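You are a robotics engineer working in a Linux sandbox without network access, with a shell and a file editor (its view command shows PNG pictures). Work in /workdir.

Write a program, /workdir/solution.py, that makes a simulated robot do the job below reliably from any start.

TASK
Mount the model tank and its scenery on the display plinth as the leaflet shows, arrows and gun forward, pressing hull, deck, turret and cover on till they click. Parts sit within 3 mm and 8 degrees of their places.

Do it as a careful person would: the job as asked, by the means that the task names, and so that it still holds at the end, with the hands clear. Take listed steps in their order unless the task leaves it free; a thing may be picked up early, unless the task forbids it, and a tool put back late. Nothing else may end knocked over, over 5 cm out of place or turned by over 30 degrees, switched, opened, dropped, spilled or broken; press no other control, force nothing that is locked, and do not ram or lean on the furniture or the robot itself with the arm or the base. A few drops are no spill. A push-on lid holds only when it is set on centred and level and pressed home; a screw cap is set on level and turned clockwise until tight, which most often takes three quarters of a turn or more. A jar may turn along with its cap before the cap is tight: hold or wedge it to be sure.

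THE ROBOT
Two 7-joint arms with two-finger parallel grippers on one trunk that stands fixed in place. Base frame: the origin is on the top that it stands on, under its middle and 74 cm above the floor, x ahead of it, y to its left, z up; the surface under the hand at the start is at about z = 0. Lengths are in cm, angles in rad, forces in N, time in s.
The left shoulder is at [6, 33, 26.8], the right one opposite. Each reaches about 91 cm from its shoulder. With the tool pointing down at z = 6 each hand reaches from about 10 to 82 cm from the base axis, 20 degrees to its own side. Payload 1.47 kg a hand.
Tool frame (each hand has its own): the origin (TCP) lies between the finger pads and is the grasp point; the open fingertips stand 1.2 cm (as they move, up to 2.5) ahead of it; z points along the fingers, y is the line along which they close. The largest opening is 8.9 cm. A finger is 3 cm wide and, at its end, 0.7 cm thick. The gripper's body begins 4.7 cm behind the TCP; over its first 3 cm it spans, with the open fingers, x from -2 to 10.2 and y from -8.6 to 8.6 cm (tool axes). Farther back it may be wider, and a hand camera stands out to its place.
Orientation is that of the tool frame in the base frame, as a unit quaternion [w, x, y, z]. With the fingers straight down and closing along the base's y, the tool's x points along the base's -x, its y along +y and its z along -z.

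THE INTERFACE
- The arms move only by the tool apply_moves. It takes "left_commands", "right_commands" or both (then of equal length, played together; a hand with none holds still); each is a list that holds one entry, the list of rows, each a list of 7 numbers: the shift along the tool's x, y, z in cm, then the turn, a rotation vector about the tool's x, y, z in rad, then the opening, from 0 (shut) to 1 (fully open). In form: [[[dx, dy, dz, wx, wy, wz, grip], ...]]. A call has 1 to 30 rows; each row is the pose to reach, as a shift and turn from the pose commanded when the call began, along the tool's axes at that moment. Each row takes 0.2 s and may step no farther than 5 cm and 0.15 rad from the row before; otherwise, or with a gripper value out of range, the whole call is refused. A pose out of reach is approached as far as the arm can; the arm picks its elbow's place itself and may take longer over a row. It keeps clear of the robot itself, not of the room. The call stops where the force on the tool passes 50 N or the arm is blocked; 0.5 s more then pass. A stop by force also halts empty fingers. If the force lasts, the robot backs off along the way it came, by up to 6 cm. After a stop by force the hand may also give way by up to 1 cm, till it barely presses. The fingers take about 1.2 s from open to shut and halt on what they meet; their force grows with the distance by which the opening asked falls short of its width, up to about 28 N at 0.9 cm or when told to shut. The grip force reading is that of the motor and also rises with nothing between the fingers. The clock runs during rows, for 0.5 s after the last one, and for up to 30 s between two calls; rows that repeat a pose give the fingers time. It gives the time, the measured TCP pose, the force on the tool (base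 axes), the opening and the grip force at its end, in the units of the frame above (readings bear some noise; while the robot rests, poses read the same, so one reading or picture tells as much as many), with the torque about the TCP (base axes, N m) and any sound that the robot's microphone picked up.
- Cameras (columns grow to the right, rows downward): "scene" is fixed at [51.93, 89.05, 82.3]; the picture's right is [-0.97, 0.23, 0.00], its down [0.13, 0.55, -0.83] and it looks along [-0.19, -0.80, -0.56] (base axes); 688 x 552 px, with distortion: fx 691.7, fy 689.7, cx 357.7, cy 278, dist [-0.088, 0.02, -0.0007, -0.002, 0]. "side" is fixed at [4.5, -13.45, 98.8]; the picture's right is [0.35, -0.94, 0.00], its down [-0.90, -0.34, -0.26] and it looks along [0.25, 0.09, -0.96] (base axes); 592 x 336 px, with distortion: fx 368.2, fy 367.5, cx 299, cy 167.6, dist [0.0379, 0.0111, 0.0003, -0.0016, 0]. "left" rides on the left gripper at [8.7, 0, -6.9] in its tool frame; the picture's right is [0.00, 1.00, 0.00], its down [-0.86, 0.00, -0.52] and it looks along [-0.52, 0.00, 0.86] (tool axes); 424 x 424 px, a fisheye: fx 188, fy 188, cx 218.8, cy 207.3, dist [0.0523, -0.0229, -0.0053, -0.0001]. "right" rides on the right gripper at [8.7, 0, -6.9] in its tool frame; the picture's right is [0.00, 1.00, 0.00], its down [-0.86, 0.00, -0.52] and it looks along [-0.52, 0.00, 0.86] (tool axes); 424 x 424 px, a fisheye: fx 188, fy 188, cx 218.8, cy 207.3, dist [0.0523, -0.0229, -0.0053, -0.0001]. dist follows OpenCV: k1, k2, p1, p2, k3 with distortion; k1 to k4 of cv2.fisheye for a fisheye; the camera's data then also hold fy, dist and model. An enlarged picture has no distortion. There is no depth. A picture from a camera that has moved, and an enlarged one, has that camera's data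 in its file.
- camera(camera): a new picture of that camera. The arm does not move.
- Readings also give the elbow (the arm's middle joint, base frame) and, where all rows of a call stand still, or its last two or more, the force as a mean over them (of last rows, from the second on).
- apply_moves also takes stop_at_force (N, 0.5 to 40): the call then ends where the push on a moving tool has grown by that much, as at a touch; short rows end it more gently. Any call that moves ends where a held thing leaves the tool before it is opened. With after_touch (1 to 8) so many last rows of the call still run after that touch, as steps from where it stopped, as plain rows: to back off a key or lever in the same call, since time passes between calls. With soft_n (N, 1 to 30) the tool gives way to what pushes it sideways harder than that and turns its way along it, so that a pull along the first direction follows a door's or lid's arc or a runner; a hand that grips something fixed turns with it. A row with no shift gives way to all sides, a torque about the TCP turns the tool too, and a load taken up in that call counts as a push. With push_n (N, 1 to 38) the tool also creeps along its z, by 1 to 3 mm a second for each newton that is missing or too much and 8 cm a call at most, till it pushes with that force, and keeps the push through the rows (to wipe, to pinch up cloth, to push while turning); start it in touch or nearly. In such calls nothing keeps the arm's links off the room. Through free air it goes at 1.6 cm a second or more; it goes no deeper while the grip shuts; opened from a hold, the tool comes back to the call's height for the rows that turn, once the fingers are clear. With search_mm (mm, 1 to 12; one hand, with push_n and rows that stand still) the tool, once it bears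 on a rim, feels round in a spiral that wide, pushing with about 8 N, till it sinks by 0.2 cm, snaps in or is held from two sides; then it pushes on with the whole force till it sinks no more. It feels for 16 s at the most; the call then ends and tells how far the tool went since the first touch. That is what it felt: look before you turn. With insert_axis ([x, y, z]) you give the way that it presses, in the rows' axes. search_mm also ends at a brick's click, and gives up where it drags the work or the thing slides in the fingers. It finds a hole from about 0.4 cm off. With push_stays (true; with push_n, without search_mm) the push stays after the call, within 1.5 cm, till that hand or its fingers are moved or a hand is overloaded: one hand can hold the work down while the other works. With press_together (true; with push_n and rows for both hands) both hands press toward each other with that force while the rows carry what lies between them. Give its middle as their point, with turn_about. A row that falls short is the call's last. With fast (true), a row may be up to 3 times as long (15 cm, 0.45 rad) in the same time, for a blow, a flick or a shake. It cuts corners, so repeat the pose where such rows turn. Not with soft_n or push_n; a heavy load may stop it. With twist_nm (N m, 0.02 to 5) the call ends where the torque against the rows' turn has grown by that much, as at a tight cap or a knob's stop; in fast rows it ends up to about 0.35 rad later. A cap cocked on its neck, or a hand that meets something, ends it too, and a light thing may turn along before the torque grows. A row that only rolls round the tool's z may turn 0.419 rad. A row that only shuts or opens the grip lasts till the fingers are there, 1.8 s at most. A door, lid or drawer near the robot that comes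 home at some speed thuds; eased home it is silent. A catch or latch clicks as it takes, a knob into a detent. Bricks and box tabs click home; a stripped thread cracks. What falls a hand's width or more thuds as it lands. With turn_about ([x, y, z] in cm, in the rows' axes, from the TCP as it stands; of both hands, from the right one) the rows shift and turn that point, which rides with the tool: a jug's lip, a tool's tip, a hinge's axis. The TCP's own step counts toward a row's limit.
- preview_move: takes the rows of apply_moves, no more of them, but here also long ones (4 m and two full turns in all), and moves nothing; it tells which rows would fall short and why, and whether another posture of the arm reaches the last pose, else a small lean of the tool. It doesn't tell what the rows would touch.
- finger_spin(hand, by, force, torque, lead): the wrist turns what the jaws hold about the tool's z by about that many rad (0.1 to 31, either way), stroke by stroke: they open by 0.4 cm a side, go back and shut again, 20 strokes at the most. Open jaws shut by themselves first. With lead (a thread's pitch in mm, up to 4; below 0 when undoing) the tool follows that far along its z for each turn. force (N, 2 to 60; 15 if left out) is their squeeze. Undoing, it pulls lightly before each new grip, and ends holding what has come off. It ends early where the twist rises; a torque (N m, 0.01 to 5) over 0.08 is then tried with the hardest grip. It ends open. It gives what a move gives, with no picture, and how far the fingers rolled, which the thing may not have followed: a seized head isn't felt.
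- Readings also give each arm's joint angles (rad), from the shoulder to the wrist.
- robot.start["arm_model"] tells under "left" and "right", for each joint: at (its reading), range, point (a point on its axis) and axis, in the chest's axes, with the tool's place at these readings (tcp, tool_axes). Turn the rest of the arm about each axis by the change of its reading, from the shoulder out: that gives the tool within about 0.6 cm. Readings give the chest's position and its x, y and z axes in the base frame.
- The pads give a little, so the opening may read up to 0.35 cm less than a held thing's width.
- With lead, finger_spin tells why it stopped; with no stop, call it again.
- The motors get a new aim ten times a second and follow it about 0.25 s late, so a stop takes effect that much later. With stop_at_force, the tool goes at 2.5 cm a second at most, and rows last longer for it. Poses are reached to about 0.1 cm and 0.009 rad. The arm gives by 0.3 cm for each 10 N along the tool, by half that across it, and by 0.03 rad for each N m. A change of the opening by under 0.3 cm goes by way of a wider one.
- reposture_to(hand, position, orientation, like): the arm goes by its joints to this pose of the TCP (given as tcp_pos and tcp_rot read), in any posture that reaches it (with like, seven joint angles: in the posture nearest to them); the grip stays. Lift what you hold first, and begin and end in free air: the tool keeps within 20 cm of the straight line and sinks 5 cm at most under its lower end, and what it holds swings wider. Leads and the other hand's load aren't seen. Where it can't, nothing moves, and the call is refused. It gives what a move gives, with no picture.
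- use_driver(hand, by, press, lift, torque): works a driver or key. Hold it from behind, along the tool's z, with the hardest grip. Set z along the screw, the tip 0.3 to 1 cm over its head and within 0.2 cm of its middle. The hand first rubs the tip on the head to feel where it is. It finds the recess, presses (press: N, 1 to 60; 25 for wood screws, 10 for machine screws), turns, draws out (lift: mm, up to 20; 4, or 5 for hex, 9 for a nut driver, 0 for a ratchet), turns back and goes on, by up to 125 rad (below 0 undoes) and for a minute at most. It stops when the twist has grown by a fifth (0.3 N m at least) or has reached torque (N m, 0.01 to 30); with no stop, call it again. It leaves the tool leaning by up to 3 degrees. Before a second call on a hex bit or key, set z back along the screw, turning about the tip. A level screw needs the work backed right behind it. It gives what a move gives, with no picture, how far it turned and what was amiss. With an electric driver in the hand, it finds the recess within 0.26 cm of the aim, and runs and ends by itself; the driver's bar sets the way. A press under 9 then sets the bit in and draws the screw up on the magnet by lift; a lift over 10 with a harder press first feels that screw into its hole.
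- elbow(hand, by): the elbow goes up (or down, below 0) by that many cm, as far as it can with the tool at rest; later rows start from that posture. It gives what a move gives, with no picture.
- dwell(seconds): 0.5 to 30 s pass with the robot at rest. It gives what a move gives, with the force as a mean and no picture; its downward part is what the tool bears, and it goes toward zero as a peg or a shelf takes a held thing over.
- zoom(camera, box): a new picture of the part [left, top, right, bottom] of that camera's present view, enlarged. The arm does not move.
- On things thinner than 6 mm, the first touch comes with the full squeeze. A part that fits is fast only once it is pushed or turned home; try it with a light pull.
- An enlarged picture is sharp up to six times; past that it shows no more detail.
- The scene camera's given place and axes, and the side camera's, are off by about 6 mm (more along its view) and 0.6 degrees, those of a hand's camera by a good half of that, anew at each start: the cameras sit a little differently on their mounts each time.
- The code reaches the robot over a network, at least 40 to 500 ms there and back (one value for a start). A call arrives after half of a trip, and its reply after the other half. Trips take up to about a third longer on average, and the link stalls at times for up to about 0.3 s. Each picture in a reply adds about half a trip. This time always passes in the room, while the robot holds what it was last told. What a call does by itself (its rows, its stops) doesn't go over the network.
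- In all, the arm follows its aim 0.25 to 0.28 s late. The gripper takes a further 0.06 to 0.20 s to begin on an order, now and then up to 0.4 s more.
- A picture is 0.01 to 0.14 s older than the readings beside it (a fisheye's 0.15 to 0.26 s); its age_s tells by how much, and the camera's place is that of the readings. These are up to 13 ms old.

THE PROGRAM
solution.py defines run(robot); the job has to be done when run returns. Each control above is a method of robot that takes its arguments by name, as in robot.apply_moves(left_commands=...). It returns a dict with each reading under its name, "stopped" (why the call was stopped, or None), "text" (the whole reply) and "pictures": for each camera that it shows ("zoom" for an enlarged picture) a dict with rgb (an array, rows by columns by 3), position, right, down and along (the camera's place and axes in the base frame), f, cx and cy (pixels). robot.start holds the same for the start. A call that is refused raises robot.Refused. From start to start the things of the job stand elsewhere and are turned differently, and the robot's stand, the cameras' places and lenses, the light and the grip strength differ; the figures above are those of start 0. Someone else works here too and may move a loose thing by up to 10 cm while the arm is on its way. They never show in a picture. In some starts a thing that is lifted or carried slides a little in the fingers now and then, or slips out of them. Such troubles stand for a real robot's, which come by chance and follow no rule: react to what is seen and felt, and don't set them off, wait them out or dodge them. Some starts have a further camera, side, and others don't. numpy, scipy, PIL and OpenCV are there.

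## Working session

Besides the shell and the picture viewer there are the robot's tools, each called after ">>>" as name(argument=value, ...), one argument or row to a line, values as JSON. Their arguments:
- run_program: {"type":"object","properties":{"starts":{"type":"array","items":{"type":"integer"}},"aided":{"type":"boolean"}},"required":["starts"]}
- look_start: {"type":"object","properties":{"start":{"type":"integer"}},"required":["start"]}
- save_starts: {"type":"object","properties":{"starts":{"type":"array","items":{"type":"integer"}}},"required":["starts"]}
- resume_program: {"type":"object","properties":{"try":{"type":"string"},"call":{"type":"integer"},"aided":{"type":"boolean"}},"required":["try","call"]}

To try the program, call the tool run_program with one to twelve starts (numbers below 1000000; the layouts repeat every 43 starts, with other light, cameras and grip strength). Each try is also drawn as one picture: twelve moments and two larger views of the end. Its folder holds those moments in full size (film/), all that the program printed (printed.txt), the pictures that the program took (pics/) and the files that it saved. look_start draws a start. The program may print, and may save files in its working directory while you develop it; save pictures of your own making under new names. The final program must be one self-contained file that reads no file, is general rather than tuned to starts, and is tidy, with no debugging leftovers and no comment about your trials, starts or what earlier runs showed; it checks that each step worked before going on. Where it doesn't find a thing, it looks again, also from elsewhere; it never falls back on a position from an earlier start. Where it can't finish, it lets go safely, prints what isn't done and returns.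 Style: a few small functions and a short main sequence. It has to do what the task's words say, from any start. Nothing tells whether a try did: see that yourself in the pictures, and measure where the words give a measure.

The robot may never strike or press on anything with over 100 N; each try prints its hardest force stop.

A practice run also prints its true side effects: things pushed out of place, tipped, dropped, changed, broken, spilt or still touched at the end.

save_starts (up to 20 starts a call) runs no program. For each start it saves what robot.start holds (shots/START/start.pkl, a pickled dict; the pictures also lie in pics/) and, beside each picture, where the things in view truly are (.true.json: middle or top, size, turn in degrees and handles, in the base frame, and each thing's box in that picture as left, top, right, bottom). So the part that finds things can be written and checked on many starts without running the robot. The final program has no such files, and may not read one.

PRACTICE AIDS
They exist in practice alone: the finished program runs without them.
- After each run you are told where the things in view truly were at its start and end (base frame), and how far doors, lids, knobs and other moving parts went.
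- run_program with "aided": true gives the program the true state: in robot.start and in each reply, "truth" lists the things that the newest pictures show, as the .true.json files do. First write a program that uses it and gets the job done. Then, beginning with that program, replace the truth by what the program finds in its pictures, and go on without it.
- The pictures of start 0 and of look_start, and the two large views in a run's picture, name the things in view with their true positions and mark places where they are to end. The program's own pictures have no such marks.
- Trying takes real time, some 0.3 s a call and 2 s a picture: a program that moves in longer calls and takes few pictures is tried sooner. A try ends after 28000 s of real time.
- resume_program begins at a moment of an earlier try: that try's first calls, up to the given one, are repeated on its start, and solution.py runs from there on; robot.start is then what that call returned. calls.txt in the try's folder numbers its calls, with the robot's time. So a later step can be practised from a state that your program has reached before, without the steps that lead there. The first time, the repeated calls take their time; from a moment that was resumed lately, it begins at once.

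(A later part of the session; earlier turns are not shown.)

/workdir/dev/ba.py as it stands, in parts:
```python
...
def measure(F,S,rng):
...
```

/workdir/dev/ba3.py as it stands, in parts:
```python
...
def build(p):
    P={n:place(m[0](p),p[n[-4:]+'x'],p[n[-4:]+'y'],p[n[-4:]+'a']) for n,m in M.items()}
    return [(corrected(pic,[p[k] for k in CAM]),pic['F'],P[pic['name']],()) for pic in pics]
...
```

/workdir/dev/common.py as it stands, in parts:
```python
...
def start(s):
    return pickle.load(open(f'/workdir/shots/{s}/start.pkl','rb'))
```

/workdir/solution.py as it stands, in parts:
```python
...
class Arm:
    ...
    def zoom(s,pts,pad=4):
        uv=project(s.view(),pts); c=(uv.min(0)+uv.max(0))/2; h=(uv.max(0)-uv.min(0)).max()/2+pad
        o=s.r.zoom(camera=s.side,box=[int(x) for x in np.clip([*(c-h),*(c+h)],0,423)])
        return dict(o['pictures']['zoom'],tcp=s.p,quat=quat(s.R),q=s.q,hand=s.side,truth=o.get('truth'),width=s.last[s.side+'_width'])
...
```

```bash
mkdir -p /workdir/dev/src; cd /workdir/dev/src
cat > 1_geometry.py <<'E'
"""Mounts the model tank and its scenery on the display plinth.

Parts are found by colour and outline with the hand cameras, gripped across their sides and lowered
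into their seats by touch. Lengths are in cm and angles in rad. A frame is a 4 x 4 matrix. A hand's
pose is (x, y, z, yaw, tilt): yaw is the side on which its camera is, and tilt raises the camera.
"""
from dataclasses import dataclass, field
from itertools import product
from math import atan2, cos, pi, sin, sqrt

import cv2
import numpy as np
from numpy.linalg import inv, norm
from scipy.ndimage import gaussian_filter1d, map_coordinates
from scipy.optimize import least_squares
from scipy.spatial.transform import Rotation


class Setback(Exception):
    """A step did not work, but may when it is tried again."""


# ---------------------------------------------------------------- geometry

def frame(x=0.0, y=0.0, z=0.0, yaw=0.0, pitch=0.0, roll=0.0):
    matrix = np.eye(4)
    matrix[:3, :3] = Rotation.from_euler("ZYX", [yaw, pitch, roll]).as_matrix()
    matrix[:3, 3] = x, y, z
    return matrix


def nudge(change):
    """The frame of a shift and a rotation vector."""
    matrix = np.eye(4)
    matrix[:3, :3] = cv2.Rodrigues(np.array(change[3:], float))[0]
    matrix[:3, 3] = change[:3]
    return matrix


def moved(matrix, points):
    return np.asarray(points) @ matrix[:3, :3].T + matrix[:3, 3]


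def hand_frame(pose):
    return frame(*pose[:4], -pose[4], pi)


def hand_pose(matrix):
    return np.r_[matrix[:3, 3], atan2(matrix[0, 1], -matrix[1, 1]), atan2(matrix[2, 0], -matrix[2, 2])]


def raised(pose, height):
    return pose + np.array([0, 0, height, 0, 0])


def wrap(angle):
    return (angle + pi) % (2 * pi) - pi


def mirrored(*points):
    return np.r_[points, np.multiply(points, [1, -1, 1])].astype(float)


def box(length, width, low, high, x=0.0, y=0.0):
    return np.array(list(product((x - length / 2, x + length / 2), (y - width / 2, y + width / 2), (low, high))))


def lathe(*rings, x=0.0):
    """A round body, given by (radius, height) pairs."""
    return np.array([(x + r * cos(a), r * sin(a), z) for r, z in rings for a in np.arange(20) * pi / 10])


E
cat > 2_kit.py <<'E'
# ---------------------------------------------------------------- the kit

ONE_WAY = [(0, 0), (pi, pi)]
EITHER_WAY = list(product((0, pi), repeat=2))
ANY_WAY = list(product(np.arange(12) * pi / 6, (pi / 2, -pi / 2)))


@dataclass(eq=False)
class Part:
    """A part in its own frame: the origin is under its middle, and its front is toward -x."""
    name: str
    pieces: list                # convex point sets that make up its outline
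    tint: tuple                 # RGB weights under which it is brighter than its surroundings
    seat: tuple = (0, 0, 0)     # its place in the plinth's frame
    depth: float = 0.0          # how far it sinks into its seat
    width: float = 0.0          # between the fingers
    grip: float = 0.0           # height of the fingertips over its foot
    ways: list = None           # the hand's yaw on the part and over the plinth
    clicks: bool = False
    pose: np.ndarray = None     # where it was last seen

    @property
    def points(self):
        return np.vstack(self.pieces)


def make_kit():
    """The plinth, and then the parts in the order of the leaflet."""
    steps = [box(3.47 - 0.475 * i, 0.69, 0.4, 1.555 + 0.239 * i) for i in range(4)]
    drums = [lathe((0.429, 0.4), (0.429, 1.74), x=x) for x in (-0.457, 0.457)]
    crown = lathe((0.95, 0.7), (0.95, 1.4), (0.72, 2.4), (0.03, 4.2))
    tracks = mirrored((-4.7, 2, 1.6), (4.85, 2, 1.6), (-4.6, 2, 0.9), (4.6, 2, 0.9), (-3.3, 2, 0), (3.1, 2, 0))
    deck = mirrored((-4.92, 2.03, 0.33), (4.92, 2.03, 0.33), (-3.35, 1.94, 1), (4.84, 1.94, 1))
    octagon = [(-2.34, 0.69), (-1.33, 1.66), (1.12, 1.66), (2.34, 1.245)]
    turret = mirrored(*[(x, y, z) for x, y in octagon for z in (0.35, 1.2)])
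    return [
        Part("plinth", [box(19.3, 5.3, 1, 1.8)], (0.5, 0.5, -1)),
        Part("wall", [box(3.6, 1, 0, 0.4), *steps], (1, -0.7, -0.7), (-7.2, 1.7, 1.3), 0.5, 0.71, 0.75, EITHER_WAY),
        Part("name plate", [box(4.6, 0.8, 0, 0.4), box(4.6, 0.5, 0.4, 1.85)], (0.5, 0.5, -1.2),
             (-6.9, -1.8, 1.3), 0.5, 0.53, 0.75, EITHER_WAY),
        Part("drums", [box(2, 1.6, 0, 0.4), *drums], (-1, -0.3, 1), (8, -1.3, 1.3), 0.5, 0.83, 0.75, EITHER_WAY),
        Part("tree", [lathe((0.8, 0), (0.8, 0.4)), crown], (-0.4, 0.2, -0.6), (8.1, 1.3, 1.3), 0.5, 2.0, 0.7, ANY_WAY),
        Part("hull", [box(9.82, 4.1, 1.65, 1.8), tracks], (-0.4, 0, -0.4), (0.85, 0, 1.8), 0.6, 4.09, 0.6, ONE_WAY, True),
        Part("deck", [deck, box(8.7, 2.5, 0, 0.3)], (-0.5, 1, -0.8), (0.85, 0, 3.27), 0.3, 3.96, 0.48, ONE_WAY, True),
        Part("turret", [turret, box(5.9, 0.22, 0.8, 1, x=-5.25)], (-0.5, 1, -0.8),
             (0.63, 0, 3.9), 0.37, 3.43, 0.48, ONE_WAY, True),
        Part("cover", [box(19.8, 5.8, 0, 0.15)], (-0.3, -0.3, -0.3), (0, 0, 1), 0.8, 5.82, 3.0, EITHER_WAY, True),
    ]


E
cat > 3_vision.py <<'E'
# ---------------------------------------------------------------- measuring by outline

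MOUNT = np.array([[0, -0.8557, -0.5175, 8.673], [1, 0, 0, 0], [0, -0.5175, 0.8557, -6.917], [0, 0, 0, 1]])
ON_TABLE = [0, 1, 5]    # a thing on the table may shift along x and y and turn about z
IN_HAND = [0, 2, 4]     # a held thing may shift along the tool's x and z and turn about y


def project(lens, camera, points):
    seen = (points - camera[:3, 3]) @ camera[:3, :3]
    if lens.get("model") == "fisheye":
        off_axis = np.hypot(seen[..., :1], seen[..., 1:2]) + 1e-9
        angle = np.arctan2(off_axis, seen[..., 2:])
        scale = angle * np.polyval([*lens["dist"][::-1], 1], angle ** 2) / off_axis
    else:
        scale = 1 / np.maximum(seen[..., 2:], 0.5)
    return seen[..., :2] * scale * lens["f"] + [lens["cx"], lens["cy"]]


class View:
    """A picture of a hand's camera. `hidden` lists what stands in front of it, in the tool frame."""

    def __init__(self, picture, mount_error, hidden):
        self.picture, self.rgb, self.mount_error = picture, picture["rgb"], mount_error
        self.nominal = np.eye(4)
        self.nominal[:3] = np.transpose([picture[key] for key in ("right", "down", "along", "position")])
        self.hand = self.nominal @ inv(MOUNT)
        self.hidden = cv2.dilate(self.mask([moved(self.hand, piece) for piece in hidden]), np.ones((15, 15)))

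    def project(self, points):
        return project(self.picture, self.nominal @ nudge(self.mount_error), points)

    def mask(self, pieces):
        mask = np.zeros(self.rgb.shape[:2], np.uint8)
        for piece in pieces:
            fill(mask, self.project(piece), 1)
        return mask


def fill(image, pixels, value):
    cv2.fillConvexPoly(image, cv2.convexHull(np.round(pixels * 16).astype(np.int32)), value, shift=4)


def outline(view, part, pose):
    """Points of the part that lie on its visible outline, with their outward directions in the picture."""
    points, normals = [], []
    for piece in part.pieces:
        pixels = view.project(moved(pose, piece))
        corners = cv2.convexHull(pixels.astype(np.float32), returnPoints=False).ravel()
        for i, j in zip(corners, np.roll(corners, -1)):
            side = pixels[j] - pixels[i]
            count = int(np.clip(norm(side) / 3, 1, 300))
            points.extend(piece[i] + np.outer((np.arange(count) + 0.5) / count, piece[j] - piece[i]))
            normals.extend([side[::-1] * [1, -1] / (norm(side) + 1e-9)] * count)
    points, normals = np.array(points), np.array(normals)
    covered = view.mask([moved(pose, piece) for piece in part.pieces]) | view.hidden
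    covered = np.pad(covered[5:-5, 5:-5], 5, constant_values=1)
    beside = view.project(moved(pose, points)) + 2 * normals
    visible = map_coordinates(covered, beside.T[::-1], order=0, cval=1) == 0
    return points[visible], normals[visible]


def nearest_edges(view, part, pose, reach):
    """Pairs the outline with the edges within `reach` pixels, and tells which of those are distinct."""
    points, normals = outline(view, part, pose)
    if len(points) < 20:
        raise Setback(f"the {part.name} is out of sight")
    contrast = np.log(60 + cv2.GaussianBlur(view.rgb.astype(np.float32), (0, 0), 0.7)) @ part.tint
    steps = np.arange(-reach - 3, reach + 3.1, 0.5)
    pixels = view.project(moved(pose, points))
    lines = pixels[:, None] + steps[:, None] * normals[:, None]
    fall = -gaussian_filter1d(map_coordinates(contrast, lines.T[::-1], order=1, mode="nearest").T, 2, order=1)
    peak = (fall * np.exp(-0.5 * (steps / reach) ** 2))[:, 6:-6].argmax(1) + 6
    before, at, after = (fall[np.arange(len(peak)), peak + i] for i in (-1, 0, 1))
    offset = steps[peak] + np.clip(0.25 * (before - after) / np.minimum(before - 2 * at + after, -1e-9), -0.5, 0.5)
    distinct = (at > np.maximum(before, after)) & (at > max(0.006, 0.25 * np.median(at)))
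    return points, normals, pixels + offset[:, None] * normals, distinct


def misfit(view, pose, edges):
    points, normals, pixels, distinct = edges
    return ((view.project(moved(pose, points)) - pixels) * normals).sum(1)[distinct]


def shifted(pose, pivot, axes, amounts):
    change = np.zeros(6)
    change[axes] = amounts
    return pivot @ nudge(change) @ inv(pivot) @ pose


def solve(errors, count, reach):
    return least_squares(lambda x: np.r_[errors(x), 3 * x], np.zeros(count), loss="cauchy",
                         f_scale=max(0.7, reach / 4), x_scale="jac", max_nfev=15).x


def fit(view, part, pose, axes=ON_TABLE, reaches=(14, 8, 5, 3)):
    """The pose near the given one at which the part's outline lies on the picture's edges."""
    for reach in reaches:
        edges = nearest_edges(view, part, pose, reach)
        pivot = frame(*pose[:3, 3]) if axes is ON_TABLE else view.hand
        amounts = solve(lambda x: misfit(view, shifted(pose, pivot, axes, x), edges), len(axes), reach)
        pose = shifted(pose, pivot, axes, amounts)
    return pose


def support(view, part, pose):
    """The share of the outline that the picture bears out."""
    edges = nearest_edges(view, part, pose, 4)
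    return (abs(misfit(view, pose, edges)) < 2).sum() / len(edges[0])


def fit_mount(views, part, pose):
    """Finds a part's pose together with the mount error that several views of it share."""
    mount_error = views[0].mount_error
    for reach in (24, 14, 8, 5, 3):
        edges = [nearest_edges(view, part, pose, reach) for view in views]
        so_far, pivot = mount_error.copy(), frame(*pose[:3, 3])

        def errors(x):
            mount_error[:] = so_far + x[3:]
            trial = shifted(pose, pivot, ON_TABLE, x[:3])
            return np.concatenate([*map(misfit, views, [trial] * len(views), edges), mount_error[3:] / 0.005])

        amounts = solve(errors, 9, reach)
        mount_error[:] = so_far + amounts[3:]
        pose = shifted(pose, pivot, ON_TABLE, amounts[:3])
    return pose


E
cat > 5_arm.py <<'E'
# ---------------------------------------------------------------- the arms

FULL_OPENING = 8.9
BASES = {"left": np.array([6, 33]), "right": np.array([6, -33])}
PARKED = {"left": (24, 60, 33, 1.0, 0), "right": (14, -70, 30, -1.4, 0)}
POSTS = [(0, 0, 6.5), (6, 33, 5.5), (6, -33, 5.5)]      # the robot's mast and columns: x, y, radius
LANE = 31           # x of the free lane between the robot and the leaflet
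LEAFLET_FOOT = 43   # the leaflet is taken to lean back from here unless a part shows that there is more room
CARRY = 7.4         # hand and load travel this high, above all parts


def fingertip(opening):
    """How far the fingertips stand ahead of the TCP."""
    return sqrt(5.5 ** 2 - (opening / 2 - 0.9) ** 2) - 3


def fingers(opening):
    tip, half = fingertip(opening), opening / 2
    profile = [(half, tip), (half + 0.7, tip), (half + 1.15, tip - 0.9), (half + 2.5, -1.5),
               (5.2 + 0.4 * opening, -4), (half, -2)]
    finger = np.array([(x, y, z) for x in (-1.5, 0, 1.5) for y, z in profile])
    return [finger, finger * [1, -1, 1]]


def hand_points(opening):
    body = mirrored((2.4, 5.2, -4.8), (-2.4, 5.2, -4.8), (3.7, 5.2, -15), (-3.7, 5.2, -15), (-5.7, 1.6, -8.4),
                    (-5.7, 1.6, -12), (9.8, 2, -6.7), (9.8, 0, -6.7), (11, 2, -8.8), (7, 1.5, -7), (4.5, 1.5, -7))
    return np.vstack([*fingers(opening), body])


def room_cost(points, foot=LEAFLET_FOOT):
    """Grows as the points come near the robot's posts or the leaflet."""
    gaps = [(norm(points[:, :2] - (x, y), axis=1) - radius).min() for x, y, radius in POSTS]
    gaps.append((foot + 0.7 * points[:, 2] - points[:, 0]).min())
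    return 2 * np.maximum(0, 1 - np.array(gaps)).sum()


class Arm:
    def __init__(self, robot, side):
        self.robot, self.side, self.base = robot, side, BASES[side]
        self.lens = robot.start["pictures"][side]
        self.mount_error, self.calibrated = np.zeros(6), False
        self.bias = np.zeros(3)     # from the TCP's reading to where the camera's data put it
        self.grip, self.heard = 1.0, []
        self.load, self.hold = None, None   # the held part and its frame in the tool's
        self.read(robot.start)
        self.aim = self.at          # the commanded frame, from which rows count
        self.pose = hand_pose(self.at)
        joints = robot.start[f"{side}_joint angles"]
        wound = self.azimuth(self.pose) + (joints[6] if side == "left" else -joints[6])
        self.pose[3] = wound + wrap(self.pose[3] - wound)

    def read(self, reply):
        w, *vector = reply[f"{self.side}_tcp_rot"]
        self.at = nudge([*(reply[f"{self.side}_tcp_pos"] + self.bias), *Rotation.from_quat([*vector, w]).as_rotvec()])
        self.opening = float(np.clip(reply[f"{self.side}_width"], 0, FULL_OPENING))
        self.heard += [sound for sound in ("snap", "pop") if sound in str(reply.get("heard"))]

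    def shape(self):
        """Points of the hand and its load, in the tool frame."""
        return np.vstack([hand_points(self.opening), *self.load_pieces()])

    def load_pieces(self):
        return [moved(self.hold, piece) for piece in self.load.pieces] if self.load else []

    def wrist(self, pose):
        """Where the wrist is from the shoulder."""
        x, y, z, yaw, tilt = pose
        return np.r_[(x, y) - self.base, z - 26.8] + 24.7 * np.r_[-sin(tilt) * cos(yaw), -sin(tilt) * sin(yaw), cos(tilt)]

    def azimuth(self, pose):
        return atan2(*self.wrist(pose)[1::-1])

    def unwound(self, pose):
        """The same pose, with its yaw counted so that the wrist is turned by less than half a turn."""
        return np.r_[pose[:3], self.azimuth(pose) + wrap(pose[3] - self.azimuth(pose)), pose[4]]

    def strain(self, pose):
        """Grows as the pose folds, stretches or twists the arm."""
        wrist, twist = self.wrist(pose), abs(pose[3] - self.azimuth(pose))
        return (0.3 * max(0, 21 - norm(wrist[:2])) ** 2 + 0.3 * max(0, norm(wrist) - 64) ** 2
                + 10 * max(0, twist - 2.5) ** 2 + 0.1 * twist)

    def route(self, start, goal, shape):
        """Poses that lead up, across and down to the goal, by way of the lane where that is clearer."""
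        goal, top = self.unwound(goal), max(start[2], goal[2])
        twists = [pose[3] - self.azimuth(pose) for pose in (start, goal)]

        def across(*vias):
            corners = np.array([start[:2], *vias, goal[:2]])
            poses = np.linspace(start, goal, 7)
            poses[:, 2] = top
            for axis in (0, 1):
                poses[:, axis] = np.interp(range(7), np.linspace(0, 6, len(corners)), corners[:, axis])
            for pose in poses:
                pose[3] = np.clip(pose[3], *(self.azimuth(pose) + np.r_[min(-2.5, *twists), max(2.5, *twists)]))
            return poses

        def cost(poses):
            worst = max(self.strain(pose) + 3 * room_cost(moved(hand_frame(pose), shape)) for pose in poses)
            return worst + 0.02 * norm(np.diff(poses[:, :2], axis=0), axis=1).sum()

        ways = [across(), across((LANE, (start[1] + goal[1]) / 2)), across((LANE, start[1]), (LANE, goal[1]))]
        return [*min(ways, key=cost), goal]

    def rows(self, poses):
        rows, last = [], np.array([0, 0, 0, 1.0])
        for pose in poses:
            step = inv(self.aim) @ hand_frame(pose)
            turn = Rotation.from_matrix(step[:3, :3]).as_quat()
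            last = turn if turn @ last > 0 else -turn
            vector = last[:3] * 2 * atan2(norm(last[:3]), last[3]) / (norm(last[:3]) + 1e-12)
            rows.append([float(value) for value in (*step[:3, 3], *vector, self.grip)])
        return {f"{self.side}_commands": [rows]}

    def reaches(self, poses):
        try:
            return "every row is in reach" in self.robot.preview_move(**self.rows(poses))["text"]
        except self.robot.Refused:
            return False

    def play(self, poses, **limits):
        """One call of rows. Tells whether it was stopped on the way."""
        reply = self.robot.apply_moves(**self.rows(poses), **limits)
        self.read(reply)
        short = any("out of reach" in key for key in reply)
        reached = hand_pose(self.at)
        nearest = min(poses, key=lambda pose: norm(hand_frame(pose) - self.at))
        reached[3] = nearest[3] + wrap(reached[3] - nearest[3])
        trust = 1 if reply["stopped"] or short or norm(poses[-1] - self.pose) > 12 else 0.4
        self.pose = reached if reply["stopped"] or short else poses[-1]
        self.aim = hand_frame(self.pose + trust * (reached - self.pose))
        if self.load and self.opening < 0.5 * self.load.width:
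            name, self.load = self.load.name, None
            raise Setback(f"the {name} slipped out of the fingers")
        if short and norm(reached - poses[-1]) > 0.3 and not reply["stopped"]:
            raise Setback(f"the {self.side} arm fell short")
        return bool(reply["stopped"])

    def move(self, *goals, step=4.0, **limits):
        """Goes through the goals in straight lines and comes to rest. Tells whether it was stopped."""
        poses = [self.pose]
        for goal in goals:
            change = goal - poses[-1]
            count = int(max(norm(change[:3]) / step, norm(change[3:]) / 0.13)) + 1
            poses.extend(np.linspace(poses[-1], goal, count + 1)[1:])
        poses = poses[1:] + poses[-1:] * 2
        return any(self.play(poses[i:i + 30], **limits) for i in range(0, len(poses), 30))

    def travel(self, goal):
        if self.move(*self.route(self.pose, np.array(goal, float), self.shape())):
            raise Setback(f"the {self.side} arm was stopped on its way")

    def open(self, opening):
        self.grip = min(1.0, opening / FULL_OPENING)
        self.read(self.robot.apply_moves(**{f"{self.side}_commands": [[[0, 0, 0, 0, 0, 0, self.grip]]]}))

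    def look(self, points=None, hidden=()):
        """A new picture, enlarged round the points if any are given."""
        if points is None:
            picture = self.robot.camera(camera=self.side)["pictures"][self.side]
        else:
            pixels = project(self.lens, self.at @ MOUNT @ nudge(self.mount_error), points)
            size = self.lens["rgb"].shape[0] - 1
            half = np.clip(np.ptp(pixels, axis=0).max() / 2 + 14, 36, 150)
            middle = np.clip((pixels.min(0) + pixels.max(0)) / 2, half, size - half)
            edges = [int(value) for value in (*(middle - half), *(middle + half))]
            picture = self.robot.zoom(camera=self.side, box=edges)["pictures"]["zoom"]
        view = View(picture, self.mount_error, [*fingers(self.opening), *hidden])
        offset = view.hand[:3, 3] - self.at[:3, 3]
        self.bias, self.at, self.aim = self.bias + offset, frame(*offset) @ self.at, frame(*offset) @ self.aim
        return view


E
cat > 6_job.py <<'E'
# ---------------------------------------------------------------- the job

TILTS = np.radians([0, 12, -12, 22, -22, 32, -30, 42])
PECKS = [(0, 0), (0, 0)] + [(r * cos(a), r * sin(a)) for r, a in zip(np.linspace(0.07, 0.2, 14), np.arange(14) * 2.4)]


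def grasp(part, yaw, tilt):
    """The hand's frame in the part's, with the lowest finger corner at the part's gripping height."""
    return hand_frame((0, 0, part.grip + 1.5 * abs(sin(tilt)) + fingertip(part.width) * cos(tilt), yaw, tilt))


def above(pose, shape):
    """The pose raised till the shape that rides on the tool is at carrying height."""
    return raised(pose, max(0, CARRY - moved(hand_frame(pose), shape)[:, 2].min()))


class Job:
    def __init__(self, robot):
        self.left, self.right = self.arms = [Arm(robot, side) for side in ("left", "right")]
        self.plinth, *self.parts = self.kit = make_kit()
        self.active = None

    def use(self, arm):
        """Parks the other arm, so that this one has the table to itself."""
        if self.active is not arm:
            other = self.left if arm is self.right else self.right
            other.travel(PARKED[other.side])
            self.active = arm

    def calibrate(self, arm):
        """Finds how the arm's camera sits, from views of the plinth from several sides."""
        self.use(arm)
        arm.open(FULL_OPENING)
        middle = self.plinth.pose[:2, 3]
        views = []
        for twist, height in zip(np.array([2.4, 1.2, 0, -1.2, -2.4]) * np.sign(arm.pose[3] - arm.azimuth(arm.pose) + 1e-9), (11, 20, 11, 20, 11)):
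            def pose_at(spot):
                return np.r_[spot, height, atan2(*(spot - arm.base)[::-1]) + twist, 0]

            def cost(pose):
                sight = moved(hand_frame(pose), (3, 0, 0))[:2]
                return 0.1 * norm(sight - middle) + arm.strain(pose) + 3 * room_cost(moved(hand_frame(pose), arm.shape()))
            arm.travel(min((pose_at(middle + shift) for shift in product(range(-12, 13, 3), repeat=2)), key=cost))
            views.append(arm.look(moved(self.plinth.pose, self.plinth.points)))
        self.plinth.pose = fit_mount(views, self.plinth, self.plinth.pose)
        if min(support(view, self.plinth, self.plinth.pose) for view in views) < 0.5:
            arm.mount_error[:] = 0
            self.plinth.pose = None
            raise Setback("the views of the plinth do not agree")
        arm.calibrated = True

    def crowding(self, part, hand, opening):
        """Grows as the hand at that frame comes near the room or other parts."""
        points = moved(hand, hand_points(opening))
        cost = room_cost(points, max(LEAFLET_FOOT, hand[0, 3] + 3))
        for other in self.kit:
            if other is not part and other.pose is not None:
                local = moved(inv(other.pose), points)
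                for piece in other.pieces if other.name != "cover" else [box(19.8, 5.8, 0, 5.8)]:
                    gap = np.maximum(piece.min(0) - local, local - piece.max(0)).max(1).min()
                    cost += max(0, 1 - gap) + 20 * np.clip(-gap, 0, 0.5)
        return cost

    def plan(self, part):
        """The arm and the grasp that carry the part to its seat most easily, and the seat's turn."""
        options = []
        seat = self.plinth.pose @ frame(*part.seat)
        for (yaw, seat_yaw), tilt in product(part.ways, TILTS):
            ends = part.pose @ grasp(part, yaw, tilt), seat @ grasp(part, seat_yaw, tilt)
            cost = 6 * abs(tilt) + self.crowding(part, ends[0], part.width + 1.6) + self.crowding(part, ends[1], part.width + 0.8)
            for arm in self.arms:
                poses = [arm.unwound(hand_pose(end)) for end in ends]
                options.append((cost + sum(map(arm.strain, poses)) + 0.8 * (arm is self.left), arm, poses, yaw, seat_yaw, tilt))
        for cost, arm, (pick, place), yaw, seat_yaw, tilt in sorted(options, key=lambda option: option[0])[:30]:
            empty = hand_points(part.width + 1.6)
            loaded = np.vstack([empty, moved(inv(grasp(part, yaw, tilt)), part.points)])
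            if arm.reaches([*arm.route(arm.pose, above(pick, empty), empty), pick,
                            *arm.route(above(pick, loaded), above(place, loaded), loaded), raised(place, -0.3)]):
                return arm, grasp(part, yaw, tilt), frame(*part.seat, seat_yaw - yaw)
        raise Setback(f"no arm can carry the {part.name} to its place")

    def pick(self, arm, part, grip):
        self.use(arm)
        arm.open(FULL_OPENING)
        arm.travel(above(hand_pose(part.pose @ grip), hand_points(part.width + 1.6)))
        self.measure(arm, part)
        goal = arm.pose + wrap_pose(hand_pose(part.pose @ grip) - arm.pose)
        arm.open(part.width + 1.6)
        arm.move(above(goal, arm.shape()))
        if arm.move(raised(goal, 0.3), step=0.5, stop_at_force=6) or self.settle(arm, goal):
            raise Setback(f"the fingers met something on their way down to the {part.name}")
        arm.open(0)
        if abs(arm.opening - part.width) > 0.35:
            raise Setback(f"the fingers did not close on the {part.name}")
        arm.load, arm.hold = part, between_pads(inv(arm.at) @ part.pose, inv(grip))
        self.feel(arm)
        arm.move(above(arm.pose, arm.shape()), step=1.5)

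    def settle(self, arm, goal):
        for _ in range(3):
            if arm.move(goal):
                return True
            if norm(arm.at[:2, 3] - goal[:2]) < 0.05:
                break
        return False

    def insert(self, arm, part, seat):
        def home():
            return arm.unwound(hand_pose(self.plinth.pose @ seat @ inv(arm.hold)))
        arm.travel(above(home(), arm.shape()))
        self.measure(arm, self.plinth)
        arm.move(above(home(), arm.shape()))
        if arm.move(raised(home(), part.depth + 1.0), step=0.5, stop_at_force=4):
            raise Setback(f"the {part.name} met something above its seat")
        self.feel(arm)
        arm.heard.clear()
        for peck in PECKS:
            goal = home() + np.r_[peck, 0, 0, 0]
            self.settle(arm, raised(goal, part.depth + 0.25))
            for force in (2, 3, 3) if part.clicks else (2,):
                arm.move(raised(goal, -0.3), step=0.045, stop_at_force=force)
                height = arm.at[2, 3] - goal[2]
                if "snap" in arm.heard if part.clicks else height < 0.2:
                    return
                if height > part.depth - 0.12:
                    break
            arm.move(raised(arm.pose, part.depth + 0.25 - height))
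        raise Setback(f"the {part.name} did not go into its seat")

    def release(self, arm):
        arm.load = None
        arm.open(arm.opening + 0.8)
        arm.move(above(arm.pose, arm.shape()), step=1.5)

    def mount(self, part):
        if self.plinth.pose is None:
            self.find(self.plinth)
        if not self.right.calibrated:
            self.calibrate(self.right)
        self.find(part)
        arm, grip, seat = self.plan(part)
        if not arm.calibrated:
            self.calibrate(arm)
        self.pick(arm, part, grip)
        self.insert(arm, part, seat)
        self.release(arm)
        part.pose = self.plinth.pose @ seat
        self.check(arm, part)


def wrap_pose(change):
    return np.r_[change[:3], wrap(change[3]), change[4]]


def between_pads(hold, planned):
    """The hold after the pads have centred and squared the part: only shifts along them remain."""
    shift = hold[:3, 3] - planned[:3, 3]
    return frame(shift[0], 0, shift[2]) @ planned


def run(robot):
    job = Job(robot)
    job.survey()
    for part in job.parts:
        for attempt in range(3):
            try:
                job.mount(part)
                break
            except Setback as setback:
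                print(setback)
                if job.recover(part): break
    job.active.travel(PARKED[job.active.side])
E
cd ..; cat > harness.py <<'E'


# ================================================================ DEV HARNESS
import pickle, time, traceback, builtins
TN={'plinth':'display plinth','wall':'miniature brick wall','name plate':'name plate','drums':'miniature oil drums','tree':'miniature fir tree','hull':'tracked lower hull','deck':'model deck','turret':'model turret','cover':'clear display cover'}
TRUTH={}; PICS=[]; LOG=[]; CALLS=[0]; JOB=[]; TAG=['']
np.set_printoptions(precision=3,suppress=True,linewidth=200)
def log(*a): LOG.append('[%d] '%CALLS[0]+' '.join(str(x) for x in a))
def print(*a): log('PRINT',*a); builtins.print(*a)
def true_pose(name):
    t=TRUTH.get(TN[name])
    if t is None: return None
    return frame(*t['centre'][:2],max(0,t['foot_top_z'][0]) if t['foot_top_z'][0]>.3 else 0,np.radians(t['yaw']))@frame({'hull':.08,'turret':3.0}.get(name,0))
def brief(T): return None if T is None else np.r_[T[:3,3],np.degrees(Rotation.from_matrix(T[:3,:3]).as_euler('ZYX'))].round(2)
def tr(name):
    t=TRUTH.get(TN[name]); return None if t is None else (t['centre'],t['yaw'],t['tilt'],t['foot_top_z'])
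class Spy:
    def __init__(s,robot):
        s.robot=robot; s.start=robot.start; s.Refused=robot.Refused; s.note(robot.start)
    def note(s,o):
        for t in o.get('truth') or []:
            old=TRUTH.get(t['name']); held=[TN[a.load.name] for j in JOB for a in j.arms if a.load]
            if old and t['name'] in TN.values() and t['name'] not in held and (norm(np.subtract(old['centre'],t['centre']))>.19): log('MOVED',t['name'],old['centre'],old['yaw'],'->',t['centre'],t['yaw'],t['tilt'])
            TRUTH[t['name']]=t
    def __getattr__(s,name):
        def call(**kw):
            o=getattr(s.robot,name)(**kw)
            if name=='preview_move':
                if 'every row' not in o['text']: log('preview',list(kw)[0][:5],o['text'][:150].replace('\n',' '))
                return o
            CALLS[0]+=1; s.note(o); s.last=o
            side=next((k.split('_')[0] for k in kw if k.endswith('_commands')),None)
            if side and (o['stopped'] or o.get('heard') or any('out of reach' in k for k in o) or VERBOSE):
                log('  ',side,np.array(o[side+'_tcp_pos']),'F',o[side+'_force'],'w',o[side+'_width'],str(o['stopped'])[:70],'HEARD '+str(o['heard']) if o.get('heard') else '',['SHORT' for k in o if 'out of reach' in k] or '')
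            return o
        return call
VERBOSE=False
def wrap_method(cls,name,after=None,before=None):
    f=getattr(cls,name)
    def g(self,*a,**k):
        if before: before(self,*a,**k)
        r=f(self,*a,**k)
        if after: after(self,r,*a,**k)
        return r
    setattr(cls,name,g)
def keep(arm,view,*a,**k):
    p=dict(view.picture); p['rgb']=cv2.imencode('.png',p['rgb'])[1]
    st=[f.name for f in traceback.extract_stack() if f.name not in('g','keep','run','<module>')][-4:]
    PICS.append(dict(pic=p,side=arm.side,call=CALLS[0],opening=arm.opening,truth=dict(TRUTH),err=arm.mount_error,load=arm.load and arm.load.name,hold=arm.hold,stack=st,tag=TAG[0],poses={q.name:q.pose for q in JOB[0].kit}))
wrap_method(Arm,'look',keep)
wrap_method(Job,'__init__',lambda j,r,*a:JOB.append(j))
wrap_method(Job,'calibrate',lambda j,r,arm:log('calibrated',arm.side,arm.mount_error,brief(j.plinth.pose),tr('plinth'),'bias',arm.bias))
wrap_method(Job,'mount',lambda j,r,p,*a:log('DONE',p.name,rel(p)),lambda j,p,*a:(TAG.__setitem__(0,p.name),log('=====',p.name,'t',getattr(j.right.robot,'last',{}).get('time_s') if CALLS[0] else 0)))
def rel(p):
    if true_pose('plinth') is None or true_pose(p.name) is None: return ''
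    return 'off',(brief(inv(true_pose('plinth')@frame(*p.seat))@true_pose(p.name))[:4]).tolist(),'tilt',tr(p.name)[2]
_run=run
def run(robot):
    t=time.time(); c=time.process_time()
    try: _run(Spy(robot))
    except Exception: log('CRASH',traceback.format_exc()); builtins.print('CRASH')
    finally:
        log('END real %.0f cpu %.0f pics %d'%(time.time()-t,time.process_time()-c,len(PICS)))
        open('log.txt','w').write('\n'.join(LOG)+'\n'); pickle.dump(PICS,open('views.pkl','wb'))
E
cat > stub.py <<'E'


# ================================================================ STUBS (truth)
def lookout(y): return (27,y-8.7,27,pi/2,0)
def _survey(self):
    self.use(self.right)
    for y in (-48,-20,8):
        self.right.travel(lookout(y)); self.right.look()
    for p in self.kit: p.pose=true_pose(p.name)
def _find(self,part):
    self.use(self.right); part.pose=true_pose(part.name)
    if part.pose is None: raise Setback('unseen '+part.name)
    if not self.right.load: self.right.open(FULL_OPENING)
    self.right.travel(lookout(np.clip(part.pose[1,3]+6,-52,8)))
    self.right.look(moved(part.pose,part.points)); part.pose=true_pose(part.name)
def _measure(self,arm,part):
    old=part.pose
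    view=arm.look(moved(part.pose,part.points),arm.load_pieces() if arm.load and arm.load.name!='cover' else [])
    t=true_pose(part.name)
    if norm(t[:2,3]-old[:2,3])>1: part.pose=t; raise Setback('moved')
    part.pose=fit(view,part,t)
    if part.name=='tree': part.pose[:3,:3]=old[:3,:3]
    log('measure',part.name,brief(part.pose)[:4],'err',brief(inv(t)@part.pose)[[0,1,3]],'sup %.2f'%support(view,part,part.pose))
def _feel(self,arm):
    view=arm.look(moved(arm.at@arm.hold,arm.load.points))
    t=TRUTH[TN[arm.load.name]]
    log('feel',arm.load.name,moved(inv(arm.at@arm.hold),t['centre']).round(2),'tilt',t['tilt'],'w',arm.opening,'q',arm.robot.last[arm.side+'_joint angles'])
def _check(self,arm,part):
    arm.look(moved(part.pose,part.points))
def _recover(self,part):
    arm=self.active
    if arm.load: self.release(arm); log('GAVE UP',part.name,rel(part)); return True
    arm.open(arm.opening+1); arm.move(above(arm.pose,arm.shape())); arm.look()
    log('recover',part.name,tr(part.name))
    return tr(part.name) is None or tr(part.name)[2]>20
Job.survey=_survey; Job.find=_find; Job.measure=_measure; Job.feel=_feel; Job.check=_check; Job.recover=_recover
wrap_method(Job,'plan',lambda j,r,p:log('plan',r[0].side,'pick',hand_pose(p.pose@r[1])))
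wrap_method(Job,'settle',lambda j,r,arm,goal:log('  settle',goal[:3],'err',arm.at[:3,3]-goal[:3]))
E
cat > build.sh <<'E'
#!/bin/bash
# build.sh [extra files...] -> /workdir/solution.py ; also dev/sol.py (clean)
cd /workdir/dev; cat src/*.py > sol.py; cat sol.py "$@" > ../solution.py; python3 -c "import ast;ast.parse(open('/workdir/solution.py').read())"; wc -l sol.py
E
chmod +x build.sh; ./build.sh harness.py stub.py
```

```text
596 sol.py
```

>>> run_program(
  starts=[1],
  aided=true,
)

```text
start 1: the program ran to its end; ended at 83 s after 37 calls; force stops 0; side effects: dc wall is still touched; picture: runs/023_start1/film.png
truly, at the start (base frame, cm): display plinth middle [15.2, -11.3, 1.2], turned 155.0 degrees; miniature brick wall middle [42.4, -27.4, 1.2], turned -60.0 degrees; name plate middle [46.4, -36.4, 1.0], turned -130.0 degrees; miniature fir tree middle [29.2, -8.9, 2.1], turned 65.0 degrees; miniature oil drums middle [30.8, -1.8, 0.9], turned 91.0 degrees; tracked lower hull middle [24.6, -32.4, 0.9], turned 32.0 degrees; model deck middle [37.1, -25.6, 0.5], turned 87.0 degrees; model turret middle [42.8, -13.0, 0.7], turned -113.0 degrees; clear display cover middle [29.2, 21.3, 2.9], turned 143.0 degrees; display case leaflet middle [62.4, -10.9, 13.3], turned -92.0 degrees; toy tank carton middle [67.0, 29.1, 15.0], turned -92.0 degrees
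truly, at the end (base frame, cm): display plinth middle [15.2, -11.3, 1.2], turned 155.0 degrees; miniature brick wall middle [42.4, -27.4, 1.2], turned -60.0 degrees; name plate middle [46.4, -36.4, 1.0], turned -130.0 degrees; miniature fir tree middle [29.2, -8.9, 2.1], turned 65.0 degrees; miniature oil drums middle [30.8, -1.8, 0.9], turned 91.0 degrees; tracked lower hull middle [24.6, -32.4, 0.9], turned 32.0 degrees; model deck middle [37.1, -25.6, 0.5], turned 87.0 degrees; model turret middle [42.8, -13.0, 0.7], turned -113.0 degrees; clear display cover middle [29.2, 21.3, 2.9], turned 143.0 degrees; display case leaflet middle [62.4, -10.9, 13.3], turned -92.0 degrees; toy tank chassis middle [28.5, 62.5, 3.0], turned -90.0 degrees; toy turret middle [27.0, 45.1, 1.0], turned -95.0 degrees; turret roof middle [36.6, 45.1, 0.8], turned -84.0 degrees; commander figure middle [45.0, 46.0, 1.7], turned -90.0 degrees
CRASH
```

```bash
cd /workdir; cut -c1-190 runs/023*/log.txt | head -120
```

```text
[9] ===== wall t None
[20] calibrated right [-0.006  0.005 -0.496  0.004  0.003  0.002] [ 15.21 -11.2    0.   155.06   0.     0.  ] ([15.2, -11.3, 1.2], 155.0, 0, [0.0, 2.4]) bias [0.08  0.03  0.033]
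[24] plan right pick [ 42.4   -27.4     3.223  -1.047   0.   ]
[28] measure wall [ 42.44 -27.32   0.   -60.13] err [-0.05  0.08 -0.13] sup 0.80
[34]   settle [ 42.441 -27.321   3.223] err [ 0.005 -0.012 -0.016]
[36] CRASH Traceback (most recent call last):
  File "solution.py", line 656, in run
    try: _run(Spy(robot))
         ~~~~^^^^^^^^^^^^
  File "solution.py", line 591, in run
    job.mount(part)
    ~~~~~~~~~^^^^^^
  File "solution.py", line 638, in g
    r=f(self,*a,**k)
  File "solution.py", line 568, in mount
    self.pick(arm, part, grip)
    ~~~~~~~~~^^^^^^^^^^^^^^^^^
  File "solution.py", line 520, in pick
    self.feel(arm)
    ~~~~~~~~~^^^^^
  File "solution.py", line 687, in _feel
    log('feel',arm.load.name,moved(inv(arm.at@arm.hold),t['centre']).round(2),'tilt',t['tilt'],'w',arm.opening,'q',arm.robot.last[arm.side+'_joint angles'])
                                                                                                                   ~~~~~~~~~~~~~~^^^^^^^^^^^^^^^^^^^^^^^^^^
KeyError: 'right_joint angles'

[36] END real 38 cpu 1 pics 11
```

```bash
cd /workdir/dev; python3 - <<'E'
s=open('harness.py').read()
s=s.replace("CALLS[0]+=1; s.note(o); s.last=o","CALLS[0]+=1; s.note(o); s.last.update(o)")
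s=s.replace("s.robot=robot; s.start","s.last=dict(robot.start); s.robot=robot; s.start")
open('harness.py','w').write(s)
E
./build.sh harness.py stub.py
```

```text
596 sol.py
```

>>> run_program(
  starts=[1],
  aided=true,
)

```text
start 1: the program ran to its end; ended at 675 s after 406 calls; force stops 0; side effects: none; picture: runs/024_start1/film.png
truly, at the start (base frame, cm): display plinth middle [15.2, -11.3, 1.2], turned 155.0 degrees; miniature brick wall middle [42.4, -27.4, 1.2], turned -60.0 degrees; name plate middle [46.4, -36.4, 1.0], turned -130.0 degrees; miniature fir tree middle [29.2, -8.9, 2.1], turned 65.0 degrees; miniature oil drums middle [30.8, -1.8, 0.9], turned 91.0 degrees; tracked lower hull middle [24.6, -32.4, 0.9], turned 32.0 degrees; model deck middle [37.1, -25.6, 0.5], turned 87.0 degrees; model turret middle [42.8, -13.0, 0.7], turned -113.0 degrees; clear display cover middle [29.2, 21.3, 2.9], turned 143.0 degrees; display case leaflet middle [62.4, -10.9, 13.3], turned -92.0 degrees; toy tank carton middle [67.0, 29.1, 15.0], turned -92.0 degrees
truly, at the end (base frame, cm): display plinth middle [14.9, -11.1, 1.2], turned 155.0 degrees; miniature brick wall middle [20.7, -15.7, 2.5], turned -25.0 degrees; name plate middle [21.9, -12.4, 2.3], turned 155.0 degrees; miniature fir tree middle [7.0, -8.8, 3.4], turned 95.0 degrees; miniature oil drums middle [8.4, -6.6, 2.4], turned -25.0 degrees; tracked lower hull middle [14.1, -10.8, 2.7], turned 155.0 degrees; model deck middle [14.2, -10.8, 3.8], turned 155.0 degrees; model turret middle [16.9, -12.1, 4.6], turned 155.0 degrees; clear display cover middle [14.8, -11.1, 4.0], turned -25.0 degrees; toy tank chassis middle [28.5, 62.5, 3.0], turned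 -90.0 degrees; toy turret middle [27.0, 45.1, 1.0], turned -95.0 degrees; turret roof middle [36.6, 45.1, 0.8], turned -84.0 degrees; commander figure middle [45.0, 46.0, 1.7], turned -90.0 degrees
the drums did not go into its seat
the cover did not go into its seat
```

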